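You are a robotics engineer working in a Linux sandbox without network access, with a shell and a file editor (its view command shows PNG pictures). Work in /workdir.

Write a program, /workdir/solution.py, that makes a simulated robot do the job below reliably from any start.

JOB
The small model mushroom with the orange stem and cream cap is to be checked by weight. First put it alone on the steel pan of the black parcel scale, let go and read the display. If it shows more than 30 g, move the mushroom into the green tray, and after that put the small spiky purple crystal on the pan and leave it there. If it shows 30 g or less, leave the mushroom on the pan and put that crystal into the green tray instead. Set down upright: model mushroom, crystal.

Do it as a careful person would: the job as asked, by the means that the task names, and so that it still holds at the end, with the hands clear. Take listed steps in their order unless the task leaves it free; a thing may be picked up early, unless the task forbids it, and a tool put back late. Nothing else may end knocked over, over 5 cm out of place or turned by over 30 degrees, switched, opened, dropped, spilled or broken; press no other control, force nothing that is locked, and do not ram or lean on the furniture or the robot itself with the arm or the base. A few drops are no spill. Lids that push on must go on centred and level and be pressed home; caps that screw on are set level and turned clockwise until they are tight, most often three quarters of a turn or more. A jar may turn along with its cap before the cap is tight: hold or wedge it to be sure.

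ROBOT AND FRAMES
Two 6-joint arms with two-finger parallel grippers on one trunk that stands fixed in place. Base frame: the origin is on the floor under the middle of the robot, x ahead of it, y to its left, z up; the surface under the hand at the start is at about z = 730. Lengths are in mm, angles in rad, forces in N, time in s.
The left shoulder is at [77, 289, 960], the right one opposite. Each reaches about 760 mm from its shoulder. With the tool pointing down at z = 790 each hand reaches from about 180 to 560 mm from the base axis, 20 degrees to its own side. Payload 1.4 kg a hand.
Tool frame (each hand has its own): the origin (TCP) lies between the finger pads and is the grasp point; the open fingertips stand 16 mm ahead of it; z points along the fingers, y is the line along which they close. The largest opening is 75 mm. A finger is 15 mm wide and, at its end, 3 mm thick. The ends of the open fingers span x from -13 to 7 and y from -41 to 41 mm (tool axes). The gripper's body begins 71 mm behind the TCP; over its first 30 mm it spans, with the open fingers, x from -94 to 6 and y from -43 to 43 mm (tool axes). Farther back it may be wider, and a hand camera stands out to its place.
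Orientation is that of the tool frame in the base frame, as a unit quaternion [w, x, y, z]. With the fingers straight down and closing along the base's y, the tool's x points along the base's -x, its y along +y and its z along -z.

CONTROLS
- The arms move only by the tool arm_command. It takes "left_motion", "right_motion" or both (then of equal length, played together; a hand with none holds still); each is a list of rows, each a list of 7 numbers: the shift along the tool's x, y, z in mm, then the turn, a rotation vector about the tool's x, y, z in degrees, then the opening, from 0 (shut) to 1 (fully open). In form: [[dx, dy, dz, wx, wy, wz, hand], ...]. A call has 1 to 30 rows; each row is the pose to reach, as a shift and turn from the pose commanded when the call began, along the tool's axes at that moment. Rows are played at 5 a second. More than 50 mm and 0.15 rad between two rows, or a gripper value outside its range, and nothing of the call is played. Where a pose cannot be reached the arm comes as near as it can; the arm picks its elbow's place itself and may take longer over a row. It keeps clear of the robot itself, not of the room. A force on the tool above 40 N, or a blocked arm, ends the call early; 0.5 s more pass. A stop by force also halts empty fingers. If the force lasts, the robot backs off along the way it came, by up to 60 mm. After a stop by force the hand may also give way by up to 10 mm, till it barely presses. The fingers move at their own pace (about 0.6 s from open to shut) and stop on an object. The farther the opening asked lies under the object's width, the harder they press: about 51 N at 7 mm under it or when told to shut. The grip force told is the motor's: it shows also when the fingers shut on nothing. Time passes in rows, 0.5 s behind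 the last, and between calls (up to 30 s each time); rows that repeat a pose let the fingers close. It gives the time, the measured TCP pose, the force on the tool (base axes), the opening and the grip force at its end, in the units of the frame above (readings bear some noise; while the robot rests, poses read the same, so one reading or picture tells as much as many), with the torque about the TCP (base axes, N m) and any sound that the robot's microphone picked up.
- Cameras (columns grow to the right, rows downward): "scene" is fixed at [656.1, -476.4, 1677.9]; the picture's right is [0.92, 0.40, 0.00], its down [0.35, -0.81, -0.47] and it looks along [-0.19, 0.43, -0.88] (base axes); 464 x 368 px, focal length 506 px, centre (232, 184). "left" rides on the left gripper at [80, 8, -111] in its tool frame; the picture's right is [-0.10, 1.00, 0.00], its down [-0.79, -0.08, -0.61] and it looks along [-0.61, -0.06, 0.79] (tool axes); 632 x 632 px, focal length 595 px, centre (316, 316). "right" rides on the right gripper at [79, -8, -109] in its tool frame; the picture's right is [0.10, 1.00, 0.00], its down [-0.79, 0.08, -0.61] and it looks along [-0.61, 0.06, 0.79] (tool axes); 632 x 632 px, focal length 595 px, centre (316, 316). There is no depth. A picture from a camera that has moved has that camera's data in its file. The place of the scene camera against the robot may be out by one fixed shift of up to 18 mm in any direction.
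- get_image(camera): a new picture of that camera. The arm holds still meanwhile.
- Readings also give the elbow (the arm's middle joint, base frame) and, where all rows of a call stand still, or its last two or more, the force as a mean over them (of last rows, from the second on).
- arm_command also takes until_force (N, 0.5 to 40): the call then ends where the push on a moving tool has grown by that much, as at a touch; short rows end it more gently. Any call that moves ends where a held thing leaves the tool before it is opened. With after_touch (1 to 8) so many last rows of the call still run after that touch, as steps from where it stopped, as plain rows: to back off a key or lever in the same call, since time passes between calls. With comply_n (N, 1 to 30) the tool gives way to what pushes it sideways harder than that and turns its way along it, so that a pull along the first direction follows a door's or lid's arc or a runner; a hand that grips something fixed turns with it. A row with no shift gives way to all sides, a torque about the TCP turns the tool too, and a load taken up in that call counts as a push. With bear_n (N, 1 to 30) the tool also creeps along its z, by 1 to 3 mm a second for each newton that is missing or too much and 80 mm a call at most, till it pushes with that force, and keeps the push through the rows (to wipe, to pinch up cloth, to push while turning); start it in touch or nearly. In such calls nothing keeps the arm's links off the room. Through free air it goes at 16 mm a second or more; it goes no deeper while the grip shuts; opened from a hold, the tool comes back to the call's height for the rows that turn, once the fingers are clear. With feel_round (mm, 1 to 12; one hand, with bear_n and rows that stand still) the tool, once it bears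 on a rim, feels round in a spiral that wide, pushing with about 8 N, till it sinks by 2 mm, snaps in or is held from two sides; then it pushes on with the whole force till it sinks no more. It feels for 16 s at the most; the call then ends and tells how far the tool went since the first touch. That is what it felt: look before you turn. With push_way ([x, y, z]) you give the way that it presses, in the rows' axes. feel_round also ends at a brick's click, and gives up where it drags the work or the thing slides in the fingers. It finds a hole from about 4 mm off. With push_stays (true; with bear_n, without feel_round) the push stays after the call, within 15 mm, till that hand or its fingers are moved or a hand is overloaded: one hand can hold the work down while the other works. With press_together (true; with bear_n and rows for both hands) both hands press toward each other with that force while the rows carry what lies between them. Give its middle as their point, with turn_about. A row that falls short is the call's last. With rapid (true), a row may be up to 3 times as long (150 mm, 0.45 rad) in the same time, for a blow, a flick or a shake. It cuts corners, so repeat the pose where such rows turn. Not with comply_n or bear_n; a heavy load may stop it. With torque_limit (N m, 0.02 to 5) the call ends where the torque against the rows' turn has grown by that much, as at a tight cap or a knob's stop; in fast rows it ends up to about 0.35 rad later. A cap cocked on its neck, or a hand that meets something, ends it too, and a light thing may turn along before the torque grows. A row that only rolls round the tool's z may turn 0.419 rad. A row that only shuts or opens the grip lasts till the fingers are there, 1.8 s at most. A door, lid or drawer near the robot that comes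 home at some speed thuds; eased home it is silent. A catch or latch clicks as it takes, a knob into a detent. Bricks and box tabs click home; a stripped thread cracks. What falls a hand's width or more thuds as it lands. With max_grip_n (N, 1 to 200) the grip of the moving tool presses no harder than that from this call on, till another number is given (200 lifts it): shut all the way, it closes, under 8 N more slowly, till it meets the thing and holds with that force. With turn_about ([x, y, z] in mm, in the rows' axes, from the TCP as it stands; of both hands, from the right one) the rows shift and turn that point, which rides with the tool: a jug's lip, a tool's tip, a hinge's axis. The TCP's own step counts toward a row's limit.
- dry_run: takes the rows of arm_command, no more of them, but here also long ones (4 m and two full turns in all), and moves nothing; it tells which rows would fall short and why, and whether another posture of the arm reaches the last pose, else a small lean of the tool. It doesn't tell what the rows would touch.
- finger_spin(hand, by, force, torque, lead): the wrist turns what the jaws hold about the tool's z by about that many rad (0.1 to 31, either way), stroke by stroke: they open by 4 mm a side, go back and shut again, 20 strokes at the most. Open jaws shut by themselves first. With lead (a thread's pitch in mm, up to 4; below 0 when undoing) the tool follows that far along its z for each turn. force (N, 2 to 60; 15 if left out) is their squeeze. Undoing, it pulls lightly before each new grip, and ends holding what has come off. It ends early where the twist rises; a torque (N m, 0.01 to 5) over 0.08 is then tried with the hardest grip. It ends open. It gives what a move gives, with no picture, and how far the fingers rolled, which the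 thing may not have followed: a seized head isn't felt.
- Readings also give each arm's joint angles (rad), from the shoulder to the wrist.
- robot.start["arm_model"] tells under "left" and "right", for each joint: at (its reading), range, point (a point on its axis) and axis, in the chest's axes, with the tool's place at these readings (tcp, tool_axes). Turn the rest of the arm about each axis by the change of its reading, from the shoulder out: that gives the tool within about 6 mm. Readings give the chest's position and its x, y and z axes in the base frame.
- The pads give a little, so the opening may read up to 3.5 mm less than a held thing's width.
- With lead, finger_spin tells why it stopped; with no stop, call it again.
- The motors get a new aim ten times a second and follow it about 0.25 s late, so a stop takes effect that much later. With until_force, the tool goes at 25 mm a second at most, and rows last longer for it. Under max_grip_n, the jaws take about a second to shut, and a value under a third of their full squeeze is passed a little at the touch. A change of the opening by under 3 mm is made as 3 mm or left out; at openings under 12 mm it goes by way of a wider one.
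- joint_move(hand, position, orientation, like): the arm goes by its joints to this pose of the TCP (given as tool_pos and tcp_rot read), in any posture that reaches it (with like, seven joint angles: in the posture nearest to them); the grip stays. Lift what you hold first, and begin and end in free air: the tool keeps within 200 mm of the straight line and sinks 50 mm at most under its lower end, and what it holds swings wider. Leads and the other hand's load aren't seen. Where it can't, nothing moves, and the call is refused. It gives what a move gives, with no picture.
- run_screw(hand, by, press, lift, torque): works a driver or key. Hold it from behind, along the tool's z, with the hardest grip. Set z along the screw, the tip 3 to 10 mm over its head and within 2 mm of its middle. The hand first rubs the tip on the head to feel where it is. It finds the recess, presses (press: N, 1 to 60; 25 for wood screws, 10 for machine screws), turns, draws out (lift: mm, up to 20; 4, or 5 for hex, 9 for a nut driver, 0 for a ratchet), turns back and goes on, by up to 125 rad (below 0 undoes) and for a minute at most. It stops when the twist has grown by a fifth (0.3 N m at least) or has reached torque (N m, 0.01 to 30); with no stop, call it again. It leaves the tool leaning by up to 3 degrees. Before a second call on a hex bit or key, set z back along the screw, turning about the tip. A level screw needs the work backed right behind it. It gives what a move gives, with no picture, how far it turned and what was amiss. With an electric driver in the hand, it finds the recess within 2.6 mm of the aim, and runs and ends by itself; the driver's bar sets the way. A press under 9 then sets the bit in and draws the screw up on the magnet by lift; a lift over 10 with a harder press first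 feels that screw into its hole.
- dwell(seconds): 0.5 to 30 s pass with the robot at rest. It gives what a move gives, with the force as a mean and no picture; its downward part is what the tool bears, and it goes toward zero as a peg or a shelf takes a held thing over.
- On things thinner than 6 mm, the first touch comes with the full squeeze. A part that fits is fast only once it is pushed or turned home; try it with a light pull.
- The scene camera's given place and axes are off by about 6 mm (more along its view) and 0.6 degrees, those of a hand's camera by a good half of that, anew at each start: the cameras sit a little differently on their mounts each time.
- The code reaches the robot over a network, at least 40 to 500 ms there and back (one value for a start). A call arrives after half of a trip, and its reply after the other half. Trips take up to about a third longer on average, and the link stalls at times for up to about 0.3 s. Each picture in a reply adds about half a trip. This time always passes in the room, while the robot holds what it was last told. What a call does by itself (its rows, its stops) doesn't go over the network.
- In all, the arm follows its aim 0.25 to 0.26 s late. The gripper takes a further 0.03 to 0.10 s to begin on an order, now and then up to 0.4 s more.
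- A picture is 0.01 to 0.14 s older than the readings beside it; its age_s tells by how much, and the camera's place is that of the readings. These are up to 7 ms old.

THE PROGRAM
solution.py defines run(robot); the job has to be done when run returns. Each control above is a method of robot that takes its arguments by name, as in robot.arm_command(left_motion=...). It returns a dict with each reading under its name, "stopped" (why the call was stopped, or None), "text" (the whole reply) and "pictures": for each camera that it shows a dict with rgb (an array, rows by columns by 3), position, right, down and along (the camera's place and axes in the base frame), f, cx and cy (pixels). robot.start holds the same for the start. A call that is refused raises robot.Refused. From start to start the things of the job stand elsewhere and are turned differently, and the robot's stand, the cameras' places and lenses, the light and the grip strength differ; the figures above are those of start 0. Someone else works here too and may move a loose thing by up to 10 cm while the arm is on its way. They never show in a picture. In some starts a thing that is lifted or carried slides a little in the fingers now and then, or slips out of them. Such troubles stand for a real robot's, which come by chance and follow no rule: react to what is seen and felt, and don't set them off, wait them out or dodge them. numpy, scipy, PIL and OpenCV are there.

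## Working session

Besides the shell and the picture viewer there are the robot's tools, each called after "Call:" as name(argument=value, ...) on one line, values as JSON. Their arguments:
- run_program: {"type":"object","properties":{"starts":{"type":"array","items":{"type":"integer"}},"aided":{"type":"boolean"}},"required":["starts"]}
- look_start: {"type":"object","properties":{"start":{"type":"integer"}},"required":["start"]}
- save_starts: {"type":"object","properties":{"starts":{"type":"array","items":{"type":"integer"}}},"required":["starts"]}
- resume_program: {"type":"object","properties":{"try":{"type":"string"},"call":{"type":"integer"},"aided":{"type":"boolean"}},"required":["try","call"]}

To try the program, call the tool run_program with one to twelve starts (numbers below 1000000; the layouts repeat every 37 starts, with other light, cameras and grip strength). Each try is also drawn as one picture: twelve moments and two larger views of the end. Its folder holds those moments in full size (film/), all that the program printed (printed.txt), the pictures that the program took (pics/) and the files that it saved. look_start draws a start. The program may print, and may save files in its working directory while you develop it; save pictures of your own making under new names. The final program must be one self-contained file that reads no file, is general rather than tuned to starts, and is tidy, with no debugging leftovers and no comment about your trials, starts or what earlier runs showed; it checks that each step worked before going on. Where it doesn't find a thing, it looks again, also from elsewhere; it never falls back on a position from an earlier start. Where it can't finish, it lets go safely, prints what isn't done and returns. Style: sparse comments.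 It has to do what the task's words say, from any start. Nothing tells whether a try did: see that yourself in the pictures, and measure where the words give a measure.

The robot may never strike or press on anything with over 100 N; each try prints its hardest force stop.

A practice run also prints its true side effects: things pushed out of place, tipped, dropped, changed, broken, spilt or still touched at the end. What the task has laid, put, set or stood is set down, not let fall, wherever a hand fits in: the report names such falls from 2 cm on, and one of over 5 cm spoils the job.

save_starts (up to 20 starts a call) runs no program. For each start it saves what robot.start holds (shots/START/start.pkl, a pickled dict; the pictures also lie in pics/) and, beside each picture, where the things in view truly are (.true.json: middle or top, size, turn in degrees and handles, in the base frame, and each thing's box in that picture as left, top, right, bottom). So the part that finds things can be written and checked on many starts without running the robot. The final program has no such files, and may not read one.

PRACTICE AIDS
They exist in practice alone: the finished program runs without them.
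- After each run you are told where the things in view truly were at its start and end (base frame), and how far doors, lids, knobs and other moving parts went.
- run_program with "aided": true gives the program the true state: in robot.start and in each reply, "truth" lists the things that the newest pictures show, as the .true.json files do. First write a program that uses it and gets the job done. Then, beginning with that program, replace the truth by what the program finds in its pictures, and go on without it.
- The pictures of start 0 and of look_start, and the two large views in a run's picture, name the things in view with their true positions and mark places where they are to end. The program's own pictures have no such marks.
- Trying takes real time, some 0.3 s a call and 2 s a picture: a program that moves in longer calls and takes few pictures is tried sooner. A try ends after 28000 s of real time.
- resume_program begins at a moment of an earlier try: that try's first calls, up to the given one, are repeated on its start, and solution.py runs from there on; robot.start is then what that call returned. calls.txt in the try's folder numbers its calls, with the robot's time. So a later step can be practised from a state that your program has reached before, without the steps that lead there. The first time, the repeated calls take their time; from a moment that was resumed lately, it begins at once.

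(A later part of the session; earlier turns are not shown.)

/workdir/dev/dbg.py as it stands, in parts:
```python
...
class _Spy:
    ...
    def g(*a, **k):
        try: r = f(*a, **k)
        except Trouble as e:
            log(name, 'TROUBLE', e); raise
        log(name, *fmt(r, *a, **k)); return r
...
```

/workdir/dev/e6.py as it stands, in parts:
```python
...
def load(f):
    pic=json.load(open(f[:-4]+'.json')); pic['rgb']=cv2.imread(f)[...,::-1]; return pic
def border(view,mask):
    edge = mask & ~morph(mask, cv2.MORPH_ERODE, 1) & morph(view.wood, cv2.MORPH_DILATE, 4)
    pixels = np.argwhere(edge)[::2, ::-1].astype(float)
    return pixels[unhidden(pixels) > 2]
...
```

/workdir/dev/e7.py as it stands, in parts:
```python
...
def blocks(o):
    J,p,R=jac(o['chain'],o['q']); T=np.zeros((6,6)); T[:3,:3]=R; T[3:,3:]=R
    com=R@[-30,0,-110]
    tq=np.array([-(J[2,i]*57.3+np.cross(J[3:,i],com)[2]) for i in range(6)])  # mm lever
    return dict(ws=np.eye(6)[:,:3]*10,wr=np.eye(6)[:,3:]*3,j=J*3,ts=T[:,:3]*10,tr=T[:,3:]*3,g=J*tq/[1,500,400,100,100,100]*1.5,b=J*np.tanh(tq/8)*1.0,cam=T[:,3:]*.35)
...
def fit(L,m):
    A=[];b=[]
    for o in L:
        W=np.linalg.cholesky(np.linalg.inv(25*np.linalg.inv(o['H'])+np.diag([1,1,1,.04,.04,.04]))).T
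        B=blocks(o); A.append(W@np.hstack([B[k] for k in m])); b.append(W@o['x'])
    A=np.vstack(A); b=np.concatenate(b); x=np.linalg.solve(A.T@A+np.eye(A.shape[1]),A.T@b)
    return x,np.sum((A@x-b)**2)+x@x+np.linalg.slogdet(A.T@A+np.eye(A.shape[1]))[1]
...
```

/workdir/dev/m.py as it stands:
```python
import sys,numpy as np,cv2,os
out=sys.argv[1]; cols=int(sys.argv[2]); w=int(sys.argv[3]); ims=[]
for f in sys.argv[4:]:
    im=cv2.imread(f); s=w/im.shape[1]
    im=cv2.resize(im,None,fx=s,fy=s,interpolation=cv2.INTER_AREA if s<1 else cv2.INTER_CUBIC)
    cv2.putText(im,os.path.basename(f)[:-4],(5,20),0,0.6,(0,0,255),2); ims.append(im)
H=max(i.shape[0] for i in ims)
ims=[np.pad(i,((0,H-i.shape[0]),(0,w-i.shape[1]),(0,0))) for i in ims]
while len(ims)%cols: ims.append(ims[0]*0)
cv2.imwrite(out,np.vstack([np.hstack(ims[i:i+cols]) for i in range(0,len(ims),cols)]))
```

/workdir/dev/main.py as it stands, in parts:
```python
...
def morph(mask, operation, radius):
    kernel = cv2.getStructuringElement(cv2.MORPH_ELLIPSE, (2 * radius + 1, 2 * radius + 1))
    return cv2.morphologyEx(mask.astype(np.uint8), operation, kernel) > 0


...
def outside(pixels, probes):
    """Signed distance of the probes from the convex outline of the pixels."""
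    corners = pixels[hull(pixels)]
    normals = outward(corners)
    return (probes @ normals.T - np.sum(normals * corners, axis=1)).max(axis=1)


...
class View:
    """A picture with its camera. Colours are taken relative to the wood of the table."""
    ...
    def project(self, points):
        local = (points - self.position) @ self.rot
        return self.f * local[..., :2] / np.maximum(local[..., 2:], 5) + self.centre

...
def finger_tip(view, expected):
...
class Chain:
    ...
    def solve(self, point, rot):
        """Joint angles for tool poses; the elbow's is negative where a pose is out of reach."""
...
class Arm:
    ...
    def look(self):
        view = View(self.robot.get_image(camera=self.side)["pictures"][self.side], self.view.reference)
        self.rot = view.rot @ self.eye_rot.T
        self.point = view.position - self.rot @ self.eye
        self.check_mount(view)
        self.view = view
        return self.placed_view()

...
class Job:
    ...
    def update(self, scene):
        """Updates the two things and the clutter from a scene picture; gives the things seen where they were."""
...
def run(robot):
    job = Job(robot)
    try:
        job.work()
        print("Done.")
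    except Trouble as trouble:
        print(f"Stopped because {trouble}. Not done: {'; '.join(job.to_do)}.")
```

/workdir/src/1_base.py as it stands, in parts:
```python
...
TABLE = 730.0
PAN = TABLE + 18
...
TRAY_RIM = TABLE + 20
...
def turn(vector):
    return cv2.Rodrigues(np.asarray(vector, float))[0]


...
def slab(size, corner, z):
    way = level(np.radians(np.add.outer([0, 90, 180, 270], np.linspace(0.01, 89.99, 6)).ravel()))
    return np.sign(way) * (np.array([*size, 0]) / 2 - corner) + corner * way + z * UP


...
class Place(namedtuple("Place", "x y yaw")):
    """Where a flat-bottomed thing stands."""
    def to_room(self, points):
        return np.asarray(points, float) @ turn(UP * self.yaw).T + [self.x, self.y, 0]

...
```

```bash
cd /workdir && ls runs/009_start10 runs/009_start10/pics | head -80; cut -c1-200 runs/009_start10/log.txt | head -70
```

```text
runs/009_start10:
calls.txt
film
film.png
log.txt
map.png
obs.pkl
pics
printed.txt
solution.py

runs/009_start10/pics:
000_left.json
000_left.png
000_right.json
000_right.png
000_scene.json
000_scene.png
004_scene.json
004_scene.png
006_right.json
006_right.png
008_right.json
008_right.png
011_right.json
011_right.png
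013_right.json
013_right.png
015_right.json
015_right.png
018_right.json
018_right.png
020_right.json
020_right.png
023_right.json
023_right.png
025_right.json
025_right.png
029_left.json
029_left.png
031_left.json
031_left.png
034_left.json
034_left.png
036_scene.json
036_scene.png
039_right.json
039_right.png
042_right.json
042_right.png
044_right.json
044_right.png
049_right.json
049_right.png
050_right.json
050_right.png
056_right.json
056_right.png
059_right.json
059_right.png
060_scene.json
060_scene.png
062_right.json
062_right.png
072_right.json
072_right.png
076_left.json
076_left.png
079_left.json
079_left.png
081_scene.json
081_scene.png
082_scene.json
082_scene.png
084_left.json
084_left.png
087_left.json
087_left.png
089_left.json
089_left.png
  3.7 #1 follow l to [ 272.2  497.8 1010.    43.     0.    20.1] err [ 0.4  0.6 -1.1 -0.3 -0.1 -0.4] lead [1.7 1.4 0.7] w 75.0
  6.1 #2 follow r to [ 272.2 -497.6 1010.   -43.     0.    20.1] err [-0.5 -0.9  0.1 -0.1  0.   0.1] lead [-0.1  1.6  0.6] w 75.0
  6.1 #3 survey [397.9  96.3   0. ] [636.5  34.    0.1] [([400.0, 90.0, 739.0], -90.0), ([636.0, 25.0, 740.0], 3.0)]
  6.1 #3 route [ 278.8 -402.7  998.6  -24.8    0.    19.9] [ 285.9 -222.1 1012.1   -9.6    0.    16.3] cost [0.  0.1 0.2]
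  9.5 #4 follow r to [ 290.  -149.9 1010.   -14.3    0.    25.8] err [-0.8  0.9 -0.2  0.3  0.  -0.2] lead [3.1 0.9 0.1] w 75.0
  9.5 #5 route [ 301.  -142.9 1007.2   -7.7   -0.    25.4] [ 298.  -160.1 1015.2   -3.8   -0.    25.5] cost [0.2 0.1 0.1]
 11.1 #6 follow r to [ 290.  -149.9 1010.     2.9    0.    25.8] err [-0.9 -1.9 -0.2 -0.4  0.1  0.2] lead [-0.1  2.1  0.6] w 75.0
 11.1 #7 route [ 301.1 -157.7 1006.7   -7.     0.1   25.8] [ 298.2 -168.  1012.   -14.5    0.    25.5] cost [0.1 0.1 0.3]
 13.2 #8 follow r to [ 290.  -149.9 1010.   -28.6    0.    25.8] err [-1.7 -1.7 -1.3  0.1 -0.2  0.2] lead [2.8 2.  0.9] w 75.0
 13.2 #9 route [ 312.5 -180.7  992.3  -19.1   -0.2   25.1] [ 288.5 -149.  1021.    14.4    0.    26.1] cost [0.3 0.2 0. ]
 15.7 #10 follow r to [ 290.  -149.9 1010.    17.2    0.    25.8] err [-2.   2.   3.5  0.1  0.1  0.4] lead [ 1.7 -2.3 -1.7] w 75.0
 15.7 #11 route [ 300.5 -155.4 1009.2   10.6    0.1   26. ] [ 297.9 -166.9 1013.2    5.7    0.    25.5] cost [0.  0.  0.1]
 17.4 #12 follow r to [ 290.  -149.9 1010.    -5.7    0.    25.8] err [-0.1  0.8 -0.2 -0.2 -0.1 -0.4] lead [1.6 0.2 0.1] w 75.0
 17.4 #13 route [ 342.  -224.5 1013.7   16.    -0.1   25.5] [ 278.  -156.5 1067.6   38.4   -0.    26.6] cost [0.1 0.  0.1]
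 20.4 #14 follow r to [ 343.5 -191.4 1062.    57.8    0.    25.8] err [-0.1  0.4  0.5 -0.5 -0.1 -0.4] lead [ 1.2 -0.4 -0.9] w 75.0
 20.4 #15 calibrate right [-7.8  7.  12.9] [ 2.1 -5.4  3.1] [638.3  32.8   0.1] eye [-0.6 -0.7  3. ] [-0.6 -0.7  3. ]
 20.4 #15 route [ 362.  -195.   963.5   17.3   -3.7   26.3] [ 295.  -204.1  969.2  -12.     0.    15.3] cost [0.1 0.1 9. ]
 24.8 #16 follow r to [ 250.  -170.  1030.   -28.6    0.    17.2] err [-3.1  0.  -1.5  0.2  0.1  0.2] lead [ 3.  -0.5  4.5] w 75.0
 24.8 #17 route [ 251.8 -173.  1011.6  -23.4    0.    17.4] [ 251.3 -473.  1004.3   30.4    0.    18.5] cost [8.3 0.4 3. ]
 27.9 #18 follow r to [ 250.  -480.  1030.    25.8    0.    17.2] err [-1.8 -1.6  0.3  0.2  0.4  0.1] lead [ 1.5  0.2 -0.9] w 75.0
 27.9 #19 find_ring [ 399.5 -358.2   31.6]
 27.9 #19 candidates mushroom [array([ 541.4, -286.7,  730. ])]
 27.9 #19 candidates crystal [array([450.4, -72.6, 730. ])]
 27.9 #19 route [ 237.9 -446.2  983.2   22.1    0.2   16.9] [ 287.2 -340.8 1008.7   23.5    0.1   26.2] cost [3.8 0.2 0.2]
 31.6 #20 follow r to [ 343.8 -191.7 1062.    57.7    0.    25.8] err [-3.   2.4 -0.   0.2  0.2  0.1] lead [ 2.9 -0.6 -0.8] w 75.0
 31.6 #21 calibrate right [-5.8  5.1 12.5] [ 2.3 -5.2  2.9] [638.6  33.6   0. ] eye [-0.6 -0.7  3. ] [-0.6 -0.7  3. ] [-0.6 -0.7  3. ]
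 31.6 #21 route [ 346.4 -175.4 1038.6   35.2    0.3   24.6] [ 301.7 -445.7 1011.9  -21.7    0.1   24.5] cost [0.1 0.  0. ]
 36.1 #22 follow r to [ 272.2 -497.6 1010.   -43.     0.    20.1] err [-2.2  0.1 -0.1  0.1  0.1 -0.4] lead [ 2.  -1.6 -0.3] w 75.0
 36.1 #22 route [ 278.4  382.3 1009.3   23.7   -0.1   21.7] [ 284.2  266.2 1009.6    4.7   -0.    23.7] cost [0. 0. 0.]
 39.4 #23 follow l to [ 290.   150.1 1010.   -14.3    0.    25.8] err [ 0.4 -0.5 -4.2  0.1  0.2 -0.5] lead [ 2.1 -1.4  4.3] w 75.0
 39.4 #24 route [ 301.6  156.2 1004.5   -7.8    0.2   25.1] [ 298.3  139.4 1013.8   -3.8    0.1   25.3] cost [0.  0.1 0.1]
 41.0 #25 follow l to [ 290.   150.1 1010.     2.9    0.    25.8] err [ 1.8 -1.5  1.1 -0.1 -0.1  0.2] lead [-4.   3.3 -0.9] w 75.0
 41.0 #26 route [ 268.3  178.8 1019.1   -7.4   -0.1   23. ] [ 244.7  209.3 1027.1  -17.6   -0.    20.1] cost [0.1 0.  0.3]
 43.2 #27 follow l to [ 221.1  239.8 1035.2  -27.8    0.    17.2] err [ 0.9 -2.9  0.5  0.2  0.1  0.7] lead [-1.7  2.9  2.8] w 75.0
 43.2 #28 calibrate left [-5.   7.7  9.1] [ 1.3 -4.9 -3.9] [637.5  30.    0. ] eye [ 2.8  3.2 -1.1] [ 2.7  3.1 -0.9]
 43.2 #28 route [ 256.6  262.  1035.6  -16.9    2.4   21.2] [ 249.9  418.5 1015.8   22.6    1.2   20.1] cost [0.2 0.  0. ]
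 47.1 #29 follow l to [ 272.2  497.8 1010.    43.     0.    20.1] err [-4.  -1.8 -3.1 -0.4  0.  -0.6] lead [5.  5.  2.5] w 75.0
 47.1 #30 survey [397.9  96.3   0. ] [637.5  30.    0. ] [([400.0, 90.0, 739.0], -90.0), ([636.0, 25.0, 740.0], 3.0)]
 47.1 #30 candidates mushroom [array([ 541.4, -286.7,  730. ])]
 47.1 #30 candidates crystal [array([450.4, -72.6, 730. ])]
 47.1 #30 locate ok
 47.1 #30 cheapest_move 17.5 ('right', array([ 541.4, -286.7,  775. ,   64.1,    0. ,   15. ]), array([390.9,  71.3, 793. ,  48.3,   0. ,  15. ]))
 47.1 #30 cheapest_move 17.5 ('right', array([ 541.4, -286.7,  775. ,   64.1,    0. ,   15. ]), array([390.9,  71.3, 793. ,  48.3,   0. ,  15. ]))
 47.1 #30 route [ 354.1 -449.1  993.8  -19.8    0.1   28.3] [ 406.6 -172.4 1002.    57.9    0.    20.1] cost [0.  0.1 9.2]
 54.1 #31 follow r to [ 527.3 -315.8  821.    64.1    0.    15. ] err [-0.4  0.   2.9 -0.2  0.2 -0.1] lead [-0.2 -2.1 -5.1] w 75.0
 54.1 #32 measure mushroom (array([ 535.3, -283.6,  736.7]), array([0., 0.])) exp [ 541.4 -286.7  730. ] true ([542.0, -294.0, 761.0], 0)
 55.5 #33 follow r to [ 521.2 -312.6  827.7   64.1    0.    15. ] err [ 0.6 -0.1 -6.  -0.3  0.3 -0.2] lead [-1.  -0.5  5. ] w 75.0
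 56.4 #34 follow r to [ 521.2 -312.6  827.7   64.1    0.    15. ] err [ 0.2  0.3 -1.1  0.   0.   0.1] lead [-1.1  0.5  5.9] w 75.0
 56.4 #35 measure mushroom (array([ 536.3, -281.3,  736.4]), array([0., 0.])) exp [ 535.3 -283.6  736.7] true ([542.0, -294.0, 761.0], 0)
 58.5 #36 follow r to [ 536.3 -281.3  787.4   64.1    0.    15. ] err [-1.5 -2.1  0.4 -0.1  0.1 -0.3] lead [ 0.7  0.8 -4. ] w 75.0
 58.5 #37 measure mushroom (array([ 534.5, -283. ,  737.3]), array([0., 0.])) exp [ 536.3 -281.3  736.4] true ([542.0, -294.0, 761.0], 0)
 59.6 #38 follow r to [ 534.5 -283.   782.3   64.1    0.    15. ] err [-3.8 -0.3 -4.6  0.3  0.4 -0.2] lead [-0.9  1.8 -3.3] w 75.0
 60.4 #39 follow r to [ 534.5 -283.   782.3   64.1    0.    15. ] err [-1.5  0.  -1.4  0.2  0.2 -0.4] lead [-0.3  1.  -3.4] w 75.0
 61.2 #40 follow r to [ 534.5 -283.   782.3   64.1    0.    15. ] err [-0.3  0.2 -1.  -0.2 -0.1 -0. ] lead [ 5.2  0.1 10.1] w 75.0
 61.2 #41 measure mushroom (array([ 535.3, -283.3,  737.3]), array([0., 0.])) exp [ 534.5 -283.   737.3] true ([542.0, -294.0, 761.0], 0)
 64.4 #43 grip 0 48.1 [ 537.1 -282.2  779.1]
 65.8 #44 follow r to [ 537.1 -282.2  821.1   63.9   -0.8   15.4] err [-2.6 -1.2 -6.7 -0.1  0.4 -0.2] lead [ 6.2  0.8 12. ] w 48.1
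 66.6 #45 follow r to [ 537.1 -282.2  821.1   63.9   -0.8   15.4] err [ 3.   0.3  4.1 -0.1 -0.5  0.2] lead [2.7 1.2 7.7] w 48.1
 67.4 #46 follow r to [ 537.1 -282.2  821.1   63.9   -0.8   15.4] err [ 1.3  0.7  1.2 -0.  -0.1  0.4] lead [-0.3  0.4  2.1] w 48.1
 67.4 #47 check_hold grip in tool [4.5 0.9 0.3] axis [-0.2 -0. ] foot [ 535.7 -284.9  774.2] true ([544.0, -293.0, 802.0], 0)
 67.4 #47 pick ok
 67.4 #47 route [ 526.6 -161.4  837.5   86.1   -0.8   17.8] [356.4 -50.9 829.4  43.5  -0.8  19.3] cost [7.5 2.2 0.4]
 73.7 #48 follow r to [394.3  73.9 818.5  48.3  -0.7  15.5] err [-2.3 -3.9  3.   0.1 -0.2 -0. ] lead [ 1.5  3.9 -5.6] w 48.1
 73.7 #49 check_hold grip in tool [4.7 0.8 0.1] axis [-0.3  0.3] foot [388.9  67.1 775.4] true ([390.0, 68.0, 803.0], 3)
 75.4 #51 follow r to [394.5  74.1 805.3  48.3  -0.5  15.6] err [ 2.4  4.3 -2.2 -0.1 -0.2  0.7] lead [ 1.7  2.8 -3.5] w 48.1
 75.4 #52 check_hold grip in tool [ 4.8  0.8 -0.3] axis [-0.4 -0.5] foot [393.7  75.8 757.2] true ([395.0, 76.0, 784.0], 3)
 76.5 #53 nudge [-2.  -2.7 -3. ] [396.8  78.  798.5]
 77.3 #54 nudge [-1.9 -2.7 -3. ] [397.4  76.6 798.1]
 78.1 #55 nudge [-2.2 -2.  -3. ] [396.2  77.1 798.2]
 79.1 #56 nudge [-1.6 -2.3 -3. ] [395.7  76.8 798.1]
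```

View /workdir/runs/009_start10/film.png

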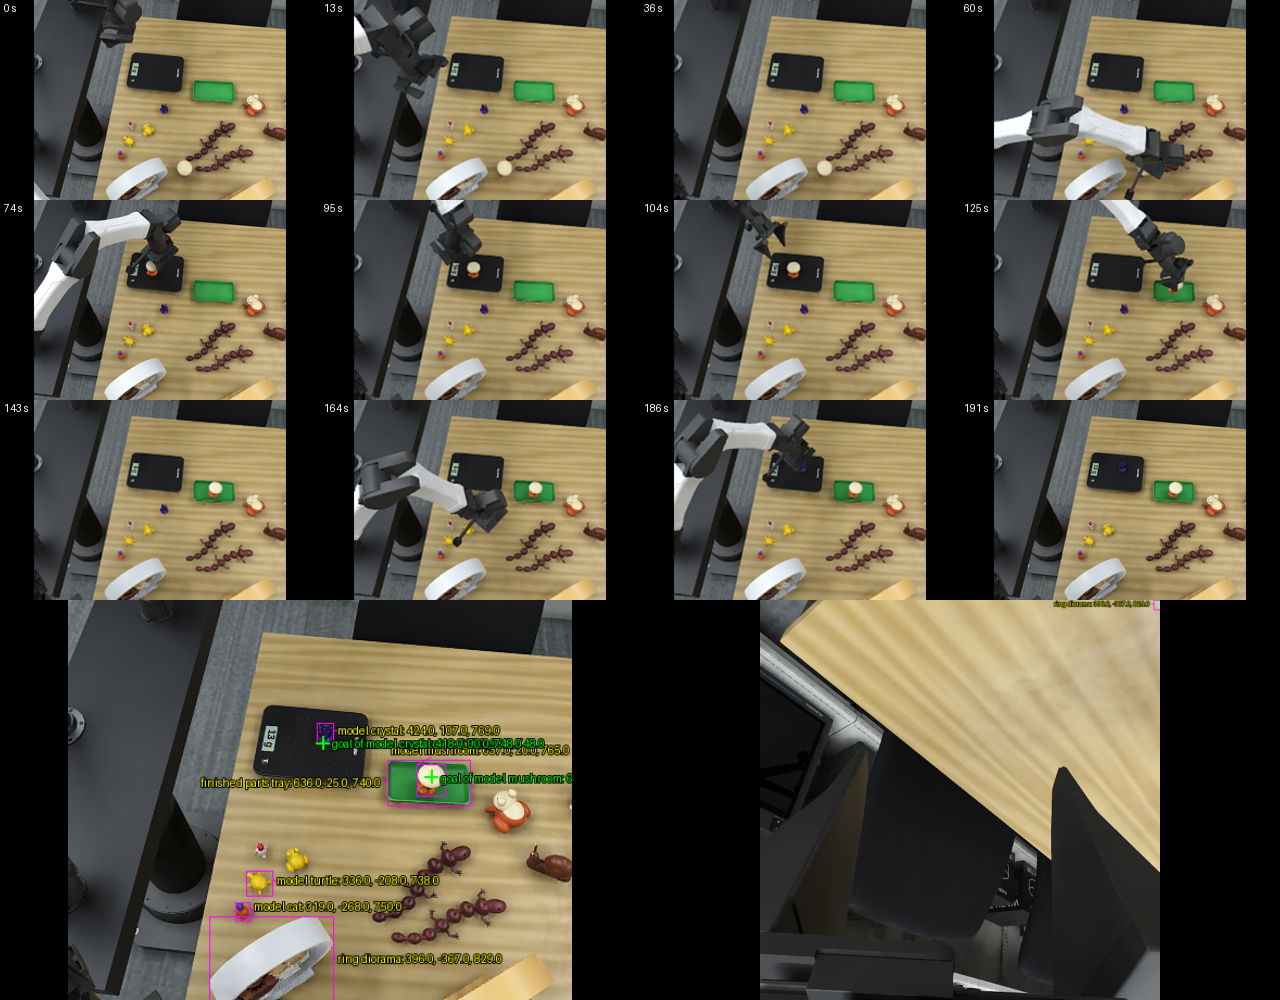

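```bash
cd /workdir && python3 - <<'E'
import json,glob
for s in list(range(27)):
    T={}
    for c in ('scene','left','right'):
        for t in json.load(open(f'shots/{s}/pics/000_{c}.true.json'))['things']: T.setdefault(t['name'],t)
    sc=T['parcel scale']['centre']
    f=lambda n:T[n]['centre'][:2] if n in T else None
    print(s,'scale',sc[:2],'tray',f('finished parts tray'),T['finished parts tray']['yaw'],'mush',f('model mushroom'),'cry',f('model crystal'))
print(list(T))
E
cat runs/009_start10/printed.txt; python3 dev/e7.py
```

```text
0 scale [450.0, 40.0] tray [679.0, 85.0] 4.0 mush [561.0, -276.0] cry [602.0, -152.0]
1 scale [450.0, 90.0] tray [663.0, 55.0] -13.0 mush [552.0, -199.0] cry [552.0, -130.0]
2 scale [450.0, 90.0] tray [666.0, 160.0] 46.0 mush [527.0, -200.0] cry [501.0, -38.0]
3 scale [450.0, 90.0] tray [664.0, 168.0] -151.0 mush [532.0, -228.0] cry [374.0, -64.0]
4 scale [400.0, 90.0] tray [621.0, 33.0] 134.0 mush [505.0, -232.0] cry [470.0, -121.0]
5 scale [450.0, 90.0] tray [655.0, 105.0] 112.0 mush [563.0, -235.0] cry [416.0, -32.0]
6 scale [450.0, 140.0] tray [702.0, 152.0] 68.0 mush [566.0, -159.0] cry [446.0, -36.0]
7 scale [400.0, 90.0] tray [651.0, 166.0] -61.0 mush [513.0, -217.0] cry [361.0, -68.0]
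8 scale [400.0, 90.0] tray [583.0, -5.0] 90.0 mush [414.0, -227.0] cry [329.0, -82.0]
9 scale [500.0, 90.0] tray [716.0, 47.0] -14.0 mush [590.0, -227.0] cry [452.0, -79.0]
10 scale [400.0, 90.0] tray [636.0, 25.0] 3.0 mush [542.0, -294.0] cry [450.0, -71.0]
11 scale [400.0, 140.0] tray [624.0, 225.0] 158.0 mush [521.0, -163.0] cry [376.0, 14.0]
12 scale [400.0, 90.0] tray [647.0, 122.0] -166.0 mush [453.0, -237.0] cry [428.0, -61.0]
13 scale [400.0, 90.0] tray [577.0, 82.0] -92.0 mush [528.0, -161.0] cry [418.0, -46.0]
14 scale [450.0, 90.0] tray [695.0, 152.0] 90.0 mush [522.0, -160.0] cry [510.0, -67.0]
15 scale [450.0, 40.0] tray [666.0, -1.0] 158.0 mush [464.0, -277.0] cry [505.0, -84.0]
16 scale [400.0, 90.0] tray [654.0, 87.0] -72.0 mush [478.0, -169.0] cry [392.0, -87.0]
17 scale [450.0, 40.0] tray [690.0, 26.0] -73.0 mush [560.0, -248.0] cry [538.0, -127.0]
18 scale [450.0, 40.0] tray [681.0, -18.0] -14.0 mush [532.0, -269.0] cry [489.0, -135.0]
19 scale [450.0, 40.0] tray [660.0, -22.0] 109.0 mush [499.0, -280.0] cry [405.0, -106.0]
20 scale [450.0, 140.0] tray [702.0, 200.0] -7.0 mush [607.0, -135.0] cry [589.0, -28.0]
21 scale [450.0, 140.0] tray [653.0, 210.0] 96.0 mush [539.0, -78.0] cry [464.0, -12.0]
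22 scale [450.0, 140.0] tray [675.0, 158.0] -15.0 mush [546.0, -184.0] cry [548.0, 8.0]
23 scale [400.0, 140.0] tray [591.0, 142.0] -95.0 mush [535.0, -159.0] cry [437.0, 15.0]
24 scale [400.0, 90.0] tray [629.0, 124.0] 131.0 mush [524.0, -195.0] cry [419.0, -52.0]
25 scale [450.0, 90.0] tray [680.0, 134.0] -93.0 mush [464.0, -227.0] cry [402.0, -83.0]
26 scale [500.0, 140.0] tray [681.0, 166.0] 88.0 mush [653.0, -229.0] cry [530.0, 10.0]
['model mushroom', 'parcel scale pan', 'finished parts tray', 'model crystal', 'parcel scale tare button', 'parcel scale', 'ring diorama', 'model penguin', 'model frog', 'model cat', 'model turtle']
The display shows 55 g.
Trying again: the crystal is not where it was.
Done.
['ws', 'wr'] 2608 [4.1 4.8 5.7 0.9 0.9 0.5] 87
['j', 'cam'] 1634 [4.7 5.2 6.4 0.6 0.6 0.3] 87
['ts', 'tr'] 4357 [5.  4.6 4.9 1.5 1.2 0.4] 87
['j', 'ws'] 1249 [4.4 4.3 4.6 0.5 0.5 0.3] 87
['j', 'tr'] 1654 [4.6 5.3 6.2 0.8 0.7 0.3] 87
['j', 'ts', 'tr'] 1362 [4.  4.7 4.6 0.7 0.6 0.3] 87
['j', 'ws', 'tr'] 1345 [4.4 4.4 4.4 0.6 0.6 0.3] 87
['ws', 'wr', 'ts', 'tr'] 1723 [4.1 5.4 5.1 1.1 0.8 0.5] 87
['j', 'g', 'cam'] 1462 [4.3 5.2 5.5 0.6 0.7 0.3] 87
['j', 'b', 'cam'] 1609 [4.8 5.7 6.3 0.6 0.6 0.3] 87
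['j', 'g', 'b', 'cam'] 1463 [4.5 5.6 5.5 0.7 0.7 0.3] 87
['j', 'g', 'b', 'ts', 'tr'] 1427 [3.9 4.6 4.4 0.7 0.6 0.3] 87
['j', 'g', 'b', 'ws', 'cam'] 1288 [3.9 4.3 4.3 0.5 0.6 0.3] 87
_start1l 8 [ 0.1  1.4  0.6 -0.3 -0.9 -1.5  0.   1.8 -0.1 -0.2  0.1 -0.   0.  -0.2  0.1  0.2  0.2 -0.1]
_start1r 3 [-0.   1.9  1.4 -0.3 -0.3 -0.5 -0.   0.7  0.1 -0.2  0.1  0.  -0.  -0.2  0.2 -0.   0.5  0. ]
start10l 5 [-1.   3.9  1.8 -2.   1.1  3.6 -0.   1.8 -0.5  0.9 -0.3  0.1 -0.  -0.4  0.2 -0.  -0.2  0.8]
start10r 3 [-0.3  3.5  1.8 -2.3  2.3 -3.   0.  -0.6  0.4  0.1  0.2 -0.   0.  -0.4  0.2 -0.3  0.8 -0.1]
start11l 6 [ 1.9 -2.5 -1.8  2.5  0.5  0.2  0.  -1.1  0.4  1.8 -0.5  0.   0.   0.3 -0.2  0.3 -0.3  0.1]
start11r 2 [-0.1  0.2 -1.1  1.9  0.8  3.4  0.  -0.  -0.2  0.1 -0.   0.   0.  -0.  -0.1  0.2 -0.   0. ]
_start2l 8 [ 0.   0.5 -0.6  1.8  2.2 -1.7 -0.   0.9 -0.1  0.6  0.2  0.1 -0.  -0.1 -0.1  0.   0.   0.3]
_start2r 2 [-1.2  0.6 -0.6  1.5  2.  -1.2 -0.  -0.1 -0.1  0.1  0.1 -0.  -0.  -0.1 -0.1  0.2  0.5 -0.1]
_start3l 7 [ 1.4  2.3  0.9  0.5 -2.2 -0.5  0.   2.  -0.4  0.7  0.3 -0.   0.  -0.3  0.1  0.   0.3 -0.1]
_start3r 5 [-1.3  1.1  0.3  1.7  0.8 -1.2 -0.   1.6 -0.6  0.6  0.1 -0.  -0.  -0.1  0.   0.2  0.5 -0.1]
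```

```bash
cd /workdir && cat > dev/e9.py <<'E'
from e7 import *
# shared parameters across all arms
def rows(L,m,sh):
    A=[];G=[];b=[]
    for o in L:
        W=np.linalg.cholesky(np.linalg.inv(25*np.linalg.inv(o['H'])+np.diag([1,1,1,.04,.04,.04]))).T
        B=blocks(o); A.append(W@np.hstack([B[k] for k in m])); G.append(W@np.hstack([B[k][:,c] for k,c in sh])); b.append(W@o['x'])
    return np.vstack(A),np.vstack(G),np.concatenate(b)
al=list(range(6))
for m in (['j','ws'],['j','ws','cam']):
 for sh in ([('g',[0])],[('g',[1])],[('g',[1,2])],[('g',[1,2,3])],[('g',al)],[('g',al),('ws',[0,1,2])],[('g',al),('ts',[0,1,2])],[('g',al),('j',al)],[('g',al),('j',al),('ts',[0,1,2]),('ws',[0,1,2])],[('ts',[0,1,2])]):
    H=0;g=0;c=0
    for n,L in O:
        if not L: continue
        A,G,b=rows(L,m,sh); S=np.linalg.inv(np.eye(len(b))+A@A.T); H=H+G.T@S@G; g=g+G.T@S@b; c+=b@S@b
    x=np.linalg.solve(H+np.eye(len(g))*.1,g)
    sc=np.concatenate([[dict(g=1.5,ws=10,ts=10,j=3)[k]]*len(c_) for k,c_ in sh])
    print(m,[k for k,_ in sh],int(c-g@x),x*sc)
print(sum(len(L) for n,L in O)*6)
for n,L in O:
    if L: print(n,len(L),fit(L,['j','ws'])[0]*np.repeat([3,10],[6,3]))
E
cd /workdir && PYTHONPATH=dev python3 dev/e9.py
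```

```text
Traceback (most recent call last):
  File "/workdir/dev/e9.py", line 1, in <module>
    from e7 import *
  File "/workdir/dev/e7.py", line 2, in <module>
    from main import *
  File "/workdir/dev/main.py", line 11, in <module>
    import cv2
ModuleNotFoundError: No module named 'cv2'
```

```bash
cd /workdir && python3 dev/e9.py
```

```text
['j', 'ws'] ['g'] 405 [0.]
['j', 'ws'] ['g'] 401 [0.6]
['j', 'ws'] ['g'] 394 [0.8 1.1]
['j', 'ws'] ['g'] 342 [0.7 0.  0.7]
['j', 'ws'] ['g'] 331 [ 0.   0.8 -0.   0.7  1.6  2.2]
['j', 'ws'] ['g', 'ws'] 324 [ 0.   0.7  0.   0.7  1.5  2.2 -5.4 -0.2  3.8]
['j', 'ws'] ['g', 'ts'] 279 [ 0.   0.7  0.1 -0.  -0.3  2.2  1.4  1.1 -7.7]
['j', 'ws'] ['g', 'j'] 328 [ 0.   0.9  0.1  0.7  1.6  2.2 -0.1  0.4 -0.7  0.4  0.6 -0.4]
['j', 'ws'] ['g', 'j', 'ts', 'ws'] 274 [ 0.   0.8  0.2 -0.1 -0.6  2.2 -0.2  0.4 -0.8  0.7  0.6 -0.5  1.1  1.3 -9.2  0.2  0.  -5.7]
['j', 'ws'] ['ts'] 287 [ 1.3  1.  -7.4]
['j', 'ws', 'cam'] ['g'] 382 [0.]
['j', 'ws', 'cam'] ['g'] 378 [0.5]
['j', 'ws', 'cam'] ['g'] 372 [0.8 1.1]
['j', 'ws', 'cam'] ['g'] 321 [ 0.7 -0.1  0.7]
['j', 'ws', 'cam'] ['g'] 312 [ 0.   0.8 -0.1  0.7  1.5  2.2]
['j', 'ws', 'cam'] ['g', 'ws'] 305 [ 0.   0.7 -0.   0.7  1.5  2.3 -5.4 -0.1  3.8]
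['j', 'ws', 'cam'] ['g', 'ts'] 261 [ 0.   0.7  0.  -0.  -0.4  2.2  1.5  0.8 -7.7]
['j', 'ws', 'cam'] ['g', 'j'] 309 [ 0.   0.9  0.1  0.7  1.5  2.2 -0.1  0.5 -0.8  0.4  0.6 -0.4]
['j', 'ws', 'cam'] ['g', 'j', 'ts', 'ws'] 256 [ 0.   0.8  0.1 -0.1 -0.6  2.3 -0.2  0.4 -0.8  0.8  0.6 -0.5  1.2  1.1 -9.2  0.3  0.2 -5.9]
['j', 'ws', 'cam'] ['ts'] 268 [ 1.5  0.7 -7.3]
624
_start1l 8 [ 0.6 -0.7 -0.4 -0.5 -0.9 -1.  -7.  -0.6  0.4]
_start1r 3 [-0.3  0.2  0.2 -0.3 -0.5 -0.8 -6.3 -0.2  1.5]
start10l 5 [ -0.1   0.3  -0.2  -2.9   1.6   4.5 -16.1  -1.4   4.2]
start10r 3 [ -1.3   0.7  -0.9  -3.    2.3  -3.7 -20.4  -2.   -2.5]
start11l 6 [-1.  -0.5 -0.3  4.2  1.4 -2.5 15.1  9.5  0.4]
start11r 2 [-0.7  0.4 -0.3  1.2  0.9  2.8 -3.2  2.   4. ]
_start2l 8 [ 0.1 -0.6 -0.7  1.5  2.3 -1.6 -1.5 -0.3  3.1]
_start2r 2 [-0.6  0.5 -0.2  1.1  1.9 -0.7  1.3 -3.5  3.2]
_start3l 7 [ 1.2 -0.7 -1.3  0.6 -2.4 -0.6 -7.9  6.9 -0. ]
_start3r 5 [ -0.9  -2.9  -3.1   2.2   0.8  -1.   -7.2 -11.3   4.4]
_start4l 9 [ 0.6 -1.1 -0.7 -0.6 -0.2  0.7 -8.3  3.6  6.5]
_start4r 4 [ 0.8  0.8 -0.3  3.7  0.6 -0.7 14.3 -5.3  0.8]
_start5l 9 [-0.2 -0.7 -0.5  2.5  0.2 -0.1  5.3  6.3  2.7]
_start5r 4 [ -0.1  -2.5  -2.3  -4.    0.4  -6.2 -26.   -3.4  11.3]
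_start7l 6 [ 1.  -0.4 -0.8  5.2 -2.   2.1 16.6  3.5 -2.2]
_start7r 3 [ 0.5  0.5 -0.2  1.2 -0.7 -2.5  1.   2.7  5.6]
_start8l 8 [  0.9  -0.2  -0.3  -3.7  -0.4  -0.9 -19.2   4.9   6.9]
_start8r 4 [ -2.9  -1.8   0.1  -0.4   3.   -0.1 -13.8   1.7   8.9]
_start9l 5 [ 0.  -0.8 -0.1  1.6  2.2  1.2 -0.3 -1.5  8.8]
_start9r 3 [  0.3  -0.2  -1.5  -4.9   0.5   2.6 -28.9 -12.2   2.5]
```

```bash
cd /workdir && python3 - <<'E'
import glob,subprocess
out=[]
for d in sorted(glob.glob('runs/009*'))[:8]:
    fs=sorted(glob.glob(d+'/pics/*.png'))
    idx=[i for i in range(3,len(fs)-1) if 'scene' in fs[i] and all('left' in fs[i-k] for k in (1,2,3,4)) and 'left' in fs[i+1] and int(fs[i+1].split('/')[-1][:3])-int(fs[i].split('/')[-1][:3])<3 and i>20]
    if idx: out.append(fs[idx[0]-1]); print(out[-1])
subprocess.run(['python3','dev/m.py','view/a.png','4','400']+out)
E
```

```text
runs/009_start1/pics/119_left.png
runs/009_start10/pics/104_left.png
runs/009_start11/pics/122_left.png
runs/009_start2/pics/113_left.png
runs/009_start3/pics/095_left.png
runs/009_start4/pics/130_left.png
runs/009_start5/pics/128_left.png
runs/009_start7/pics/125_left.png
```

View /workdir/view/a.png

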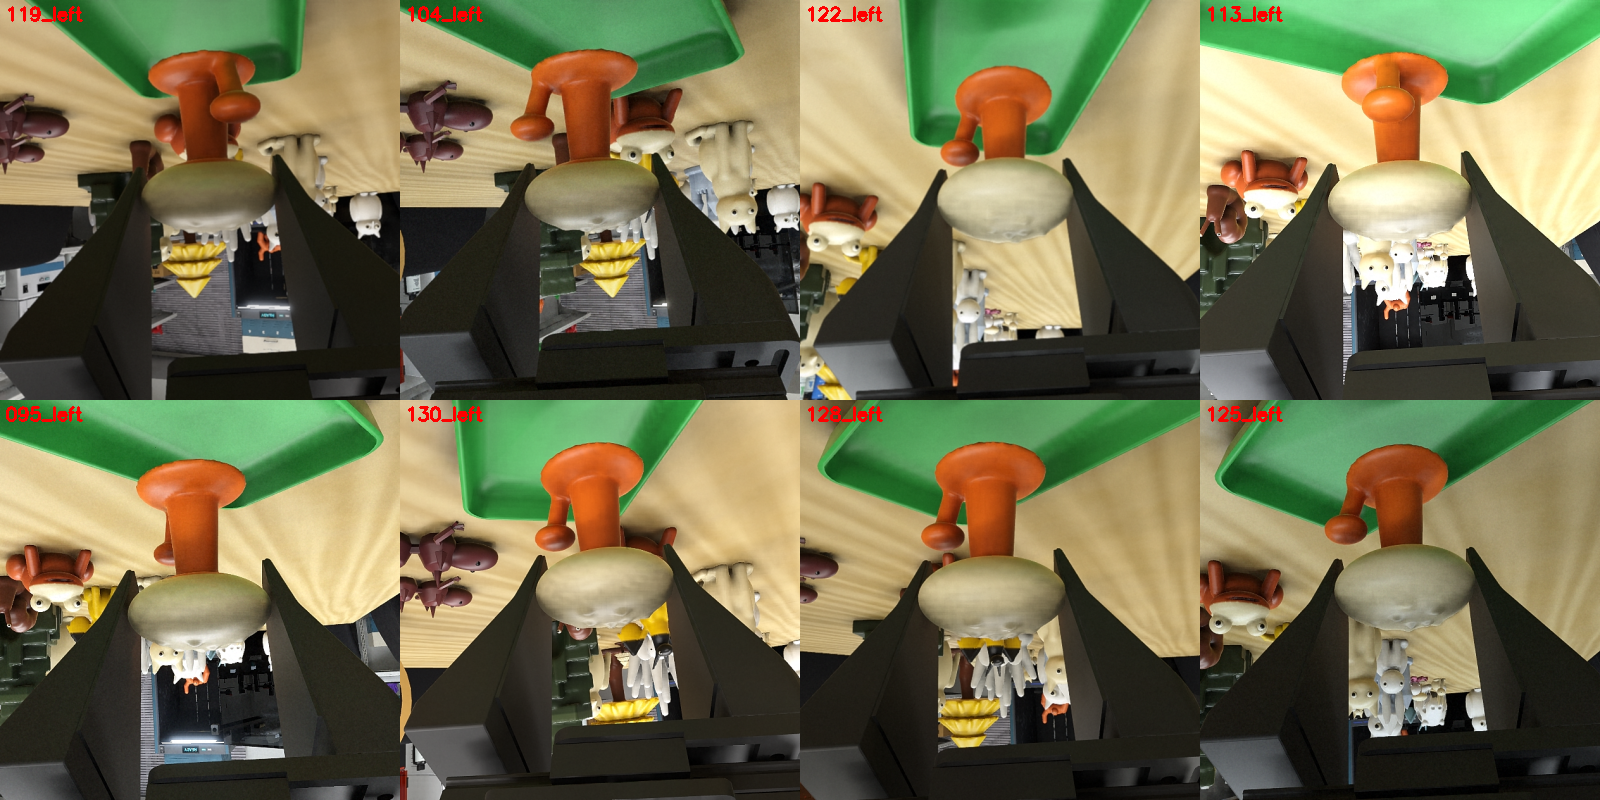

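```bash
cd /workdir && cat > dev/e10.py <<'E'
# raw-edge jacobians with extra shared parameters
from e6 import *
from e7 import jac
ALL=[]
for d in sorted(glob.glob('runs/009*')):
    s=int(d.split('start')[1])
    class R:
        start=pickle.load(open(f'shots/{s}/start.pkl','rb'))
        def get_image(camera): return {'pictures':{camera:R.pic}}
    j=Job(R); arms={a.side:a for a in j.arms}
    fs=[f for f in sorted(glob.glob(d+'/pics/*.png')) if 'scene' not in f]
    T={t['name']:t for t in json.load(open(f'shots/{s}/pics/000_scene.true.json'))['things'][::-1]}
    sc=Place(*T['parcel scale']['centre'][:2],0.); tr=Place(*T['finished parts tray']['centre'][:2],np.radians(T['finished parts tray']['yaw']))
    for f in fs: R.pic=load(f); arms[f[:-4].split('_')[-1]].look()
    print(s,[np.median(a.eye_errors,0) if a.eye_errors else None for a in j.arms],[a.view.f for a in j.arms])
    for o in pickle.load(open(d+'/obs.pkl','rb')):
        a=arms[o['side']]; R.pic=load(o['f']); v=a.look()
        p0,R0,f0=v.position,v.rot,v.f; B=[border(v,morph(v.grey,cv2.MORPH_OPEN,3)),border(v,morph(v.green,cv2.MORPH_OPEN,2))]
        def miss(x,B):
            Q=turn(np.radians(x[3:6])); v.position=a.point+Q@(p0-a.point+a.rot[:,2]*x[6])+x[:3]; v.rot=Q@R0; v.f=f0*(1+x[7]/100)
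            S=slab((220+x[11],170+x[12]),20,PAN-.5+x[13]); Tr=np.vstack([slab((160+x[14],90+x[15]), 11, TRAY_RIM+x[16]), slab((155+x[17], 85+x[17]), 11, TABLE + 6)])
            B=[v.centre+(b-v.centre)*(1+x[10]/100*np.sum((b-v.centre)**2,1,keepdims=True)/f0**2) for b in B]
            return [outside(v.project(sh),b)+.5+e for sh,b,e in zip((sc.to_room(S),tr.to_room(Tr)),B,x[8:10])]
        x=np.r_[o['x'],np.zeros(12)]; C=[b[abs(m)<2.5] for b,m in zip(B,miss(x,B))]
        r=np.concatenate(miss(x,C)); J=np.array([(np.concatenate(miss(x+e*1e-3,C))-r)*1e3 for e in np.eye(18)]).T
        o.update(J=J,r=r-J@x,key=(s,o['side'])); ALL.append(o)
pickle.dump(ALL,open('dev/all.pkl','wb'))
E
python3 dev/e10.py; cat > dev/e11.py <<'E'
from e7 import *
ALL=pickle.load(open('dev/all.pkl','rb'))
names='camz f% eS eT k1 Sx Sy Sz Tx Ty Tz Tb'.split()
H=0;g=0;c=0
for key in sorted({o['key'] for o in ALL}):
    L=[o for o in ALL if o['key']==key]; n=9+3+6*len(L); A=[];b=[]
    for i,o in enumerate(L):
        B=blocks(o); M=np.zeros((6,n)); M[:,:12]=np.hstack([B['j'],B['ws']*1.5,B['cam']]); M[:,12+6*i:18+6*i]=np.diag([1,1,1,.2,.2,.2])
        A.append(np.c_[o['J'][:,:6]@M,o['J'][:,6:]]/4); b.append(-o['r']/4)
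    A=np.vstack(A); b=np.concatenate(b); N=np.c_[A,b]; N=N.T@N; N[:n,:n]+=np.eye(n)
    H=H+N[n:,n:]-N[n:,:n]@np.linalg.solve(N[:n,:n],N[:n,n:])
for sel in [[]]+[[i] for i in range(12)]+[[0,1],[2,3],[2,3,5,6,8,9],[0,2,3,5,6,8,9],[0,1,4],[5,6,8,9,11],[2,3,5,6,7,8,9,10,11],[0,2,3,5,6,7,8,9,10,11],list(range(12))]:
    x=np.linalg.solve(H[np.ix_(sel,sel)]+np.eye(len(sel))*.01,H[sel,-1])
    print(int(H[-1,-1]-x@H[sel,-1]),{names[i]:round(float(v),1) for i,v in zip(sel,x)})
E
python3 dev/e11.py
```

```text
1 [None, array([-6.2,  1.9,  2. ])] [595.3, 595.3]
10 [array([ 2.8,  3.2, -1.1]), array([-0.6, -0.7,  3. ])] [595.3, 595.3]
11 [array([ 5.4, -0.7,  0.6]), array([-0. ,  1.4,  0.3])] [595.3, 595.3]
2 [array([-1.9,  0.3,  6.4]), array([-4.3, -1.7,  3.1])] [595.3, 595.3]
3 [array([0.2, 0.9, 7.9]), array([-1.9,  0.7, -1.8])] [595.3, 595.3]
4 [array([-1.3, -1.8,  0.2]), None] [595.3, 595.3]
5 [array([-2.8,  2.8,  6. ]), array([-5.4,  0.4,  3.7])] [595.3, 595.3]
7 [None, None] [595.3, 595.3]
8 [None, array([-2. , -1.4,  0.8])] [595.3, 595.3]
9 [array([-2.7,  3.7,  6. ]), array([ 2.2, -0.2, -2.2])] [595.3, 595.3]
2113 {}
1951 {'camz': -7.2}
1909 {'f%': -1.4}
1915 {'eS': 0.9}
1657 {'eT': 0.8}
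2080 {'k1': 1.2}
1996 {'Sx': -1.2}
2108 {'Sy': -0.3}
1903 {'Sz': -1.2}
2093 {'Tx': -1.1}
2068 {'Ty': -1.3}
2013 {'Tz': -1.0}
1394 {'Tb': -3.7}
1882 {'camz': -3.7, 'f%': -1.0}
1472 {'eS': 0.8, 'eT': 0.8}
1432 {'eS': 0.2, 'eT': 1.0, 'Sx': -1.2, 'Sy': -1.2, 'Tx': 0.8, 'Ty': 0.9}
1335 {'camz': -6.2, 'eS': 0.4, 'eT': 1.0, 'Sx': -0.7, 'Sy': -0.3, 'Tx': 1.0, 'Ty': 1.1}
1871 {'camz': -2.3, 'f%': -1.2, 'k1': 0.8}
1322 {'Sx': -0.9, 'Sy': -1.3, 'Tx': -0.4, 'Ty': -0.4, 'Tb': -3.4}
1219 {'eS': 0.2, 'eT': 1.0, 'Sx': -1.2, 'Sy': -1.3, 'Sz': 1.7, 'Tx': 0.9, 'Ty': 0.9, 'Tz': 1.9, 'Tb': -3.8}
1122 {'camz': -6.2, 'eS': 0.3, 'eT': 0.9, 'Sx': -0.7, 'Sy': -0.4, 'Sz': 1.6, 'Tx': 1.1, 'Ty': 1.1, 'Tz': 2.0, 'Tb': -3.8}
1102 {'camz': -3.7, 'f%': -0.6, 'eS': 0.2, 'eT': 0.9, 'k1': 0.4, 'Sx': -0.8, 'Sy': -0.5, 'Sz': 1.6, 'Tx': 1.1, 'Ty': 1.1, 'Tz': 1.9, 'Tb': -3.8}
```

```bash
cd /workdir && cat > dev/e12.py <<'E'
from e6 import *
rows=[]
for d,side in (('009_start7','right'),('009_start7','left'),('009_start4','right'),('009_start1','left'),('009_start8','left'),('009_start10','right')):
    s=int(d.split('start')[1])
    class R:
        start=pickle.load(open(f'shots/{s}/start.pkl','rb'))
        def get_image(camera): return {'pictures':{camera:R.pic}}
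    j=Job(R); a=j.arms[side=='right']; row=[]
    for f in sorted(glob.glob(f'runs/{d}/pics/*{side}.png'))[:6]:
        R.pic=load(f); a.look(); v=View(R.pic)
        tips = np.array([[5.5, -38.5, 15.4], [5.5, 38.5, 15.4]]) @ a.rot.T + a.point
        for e in v.project(tips):
            u,w=np.round(e).astype(int); im=v.rgb.copy(); p=finger_tip(v,e); im[v.light<-.6,2]=120
            if p is not None: cv2.circle(im,tuple(np.int32(p)),3,(255,0,0),-1)
            row.append(im[w-35:w+65,u-60:u+60])
    rows.append(np.hstack(row))
cv2.imwrite('view/a.png',np.vstack(rows)[...,::-1])
E
python3 dev/e12.py
```

```text
(no output)
```

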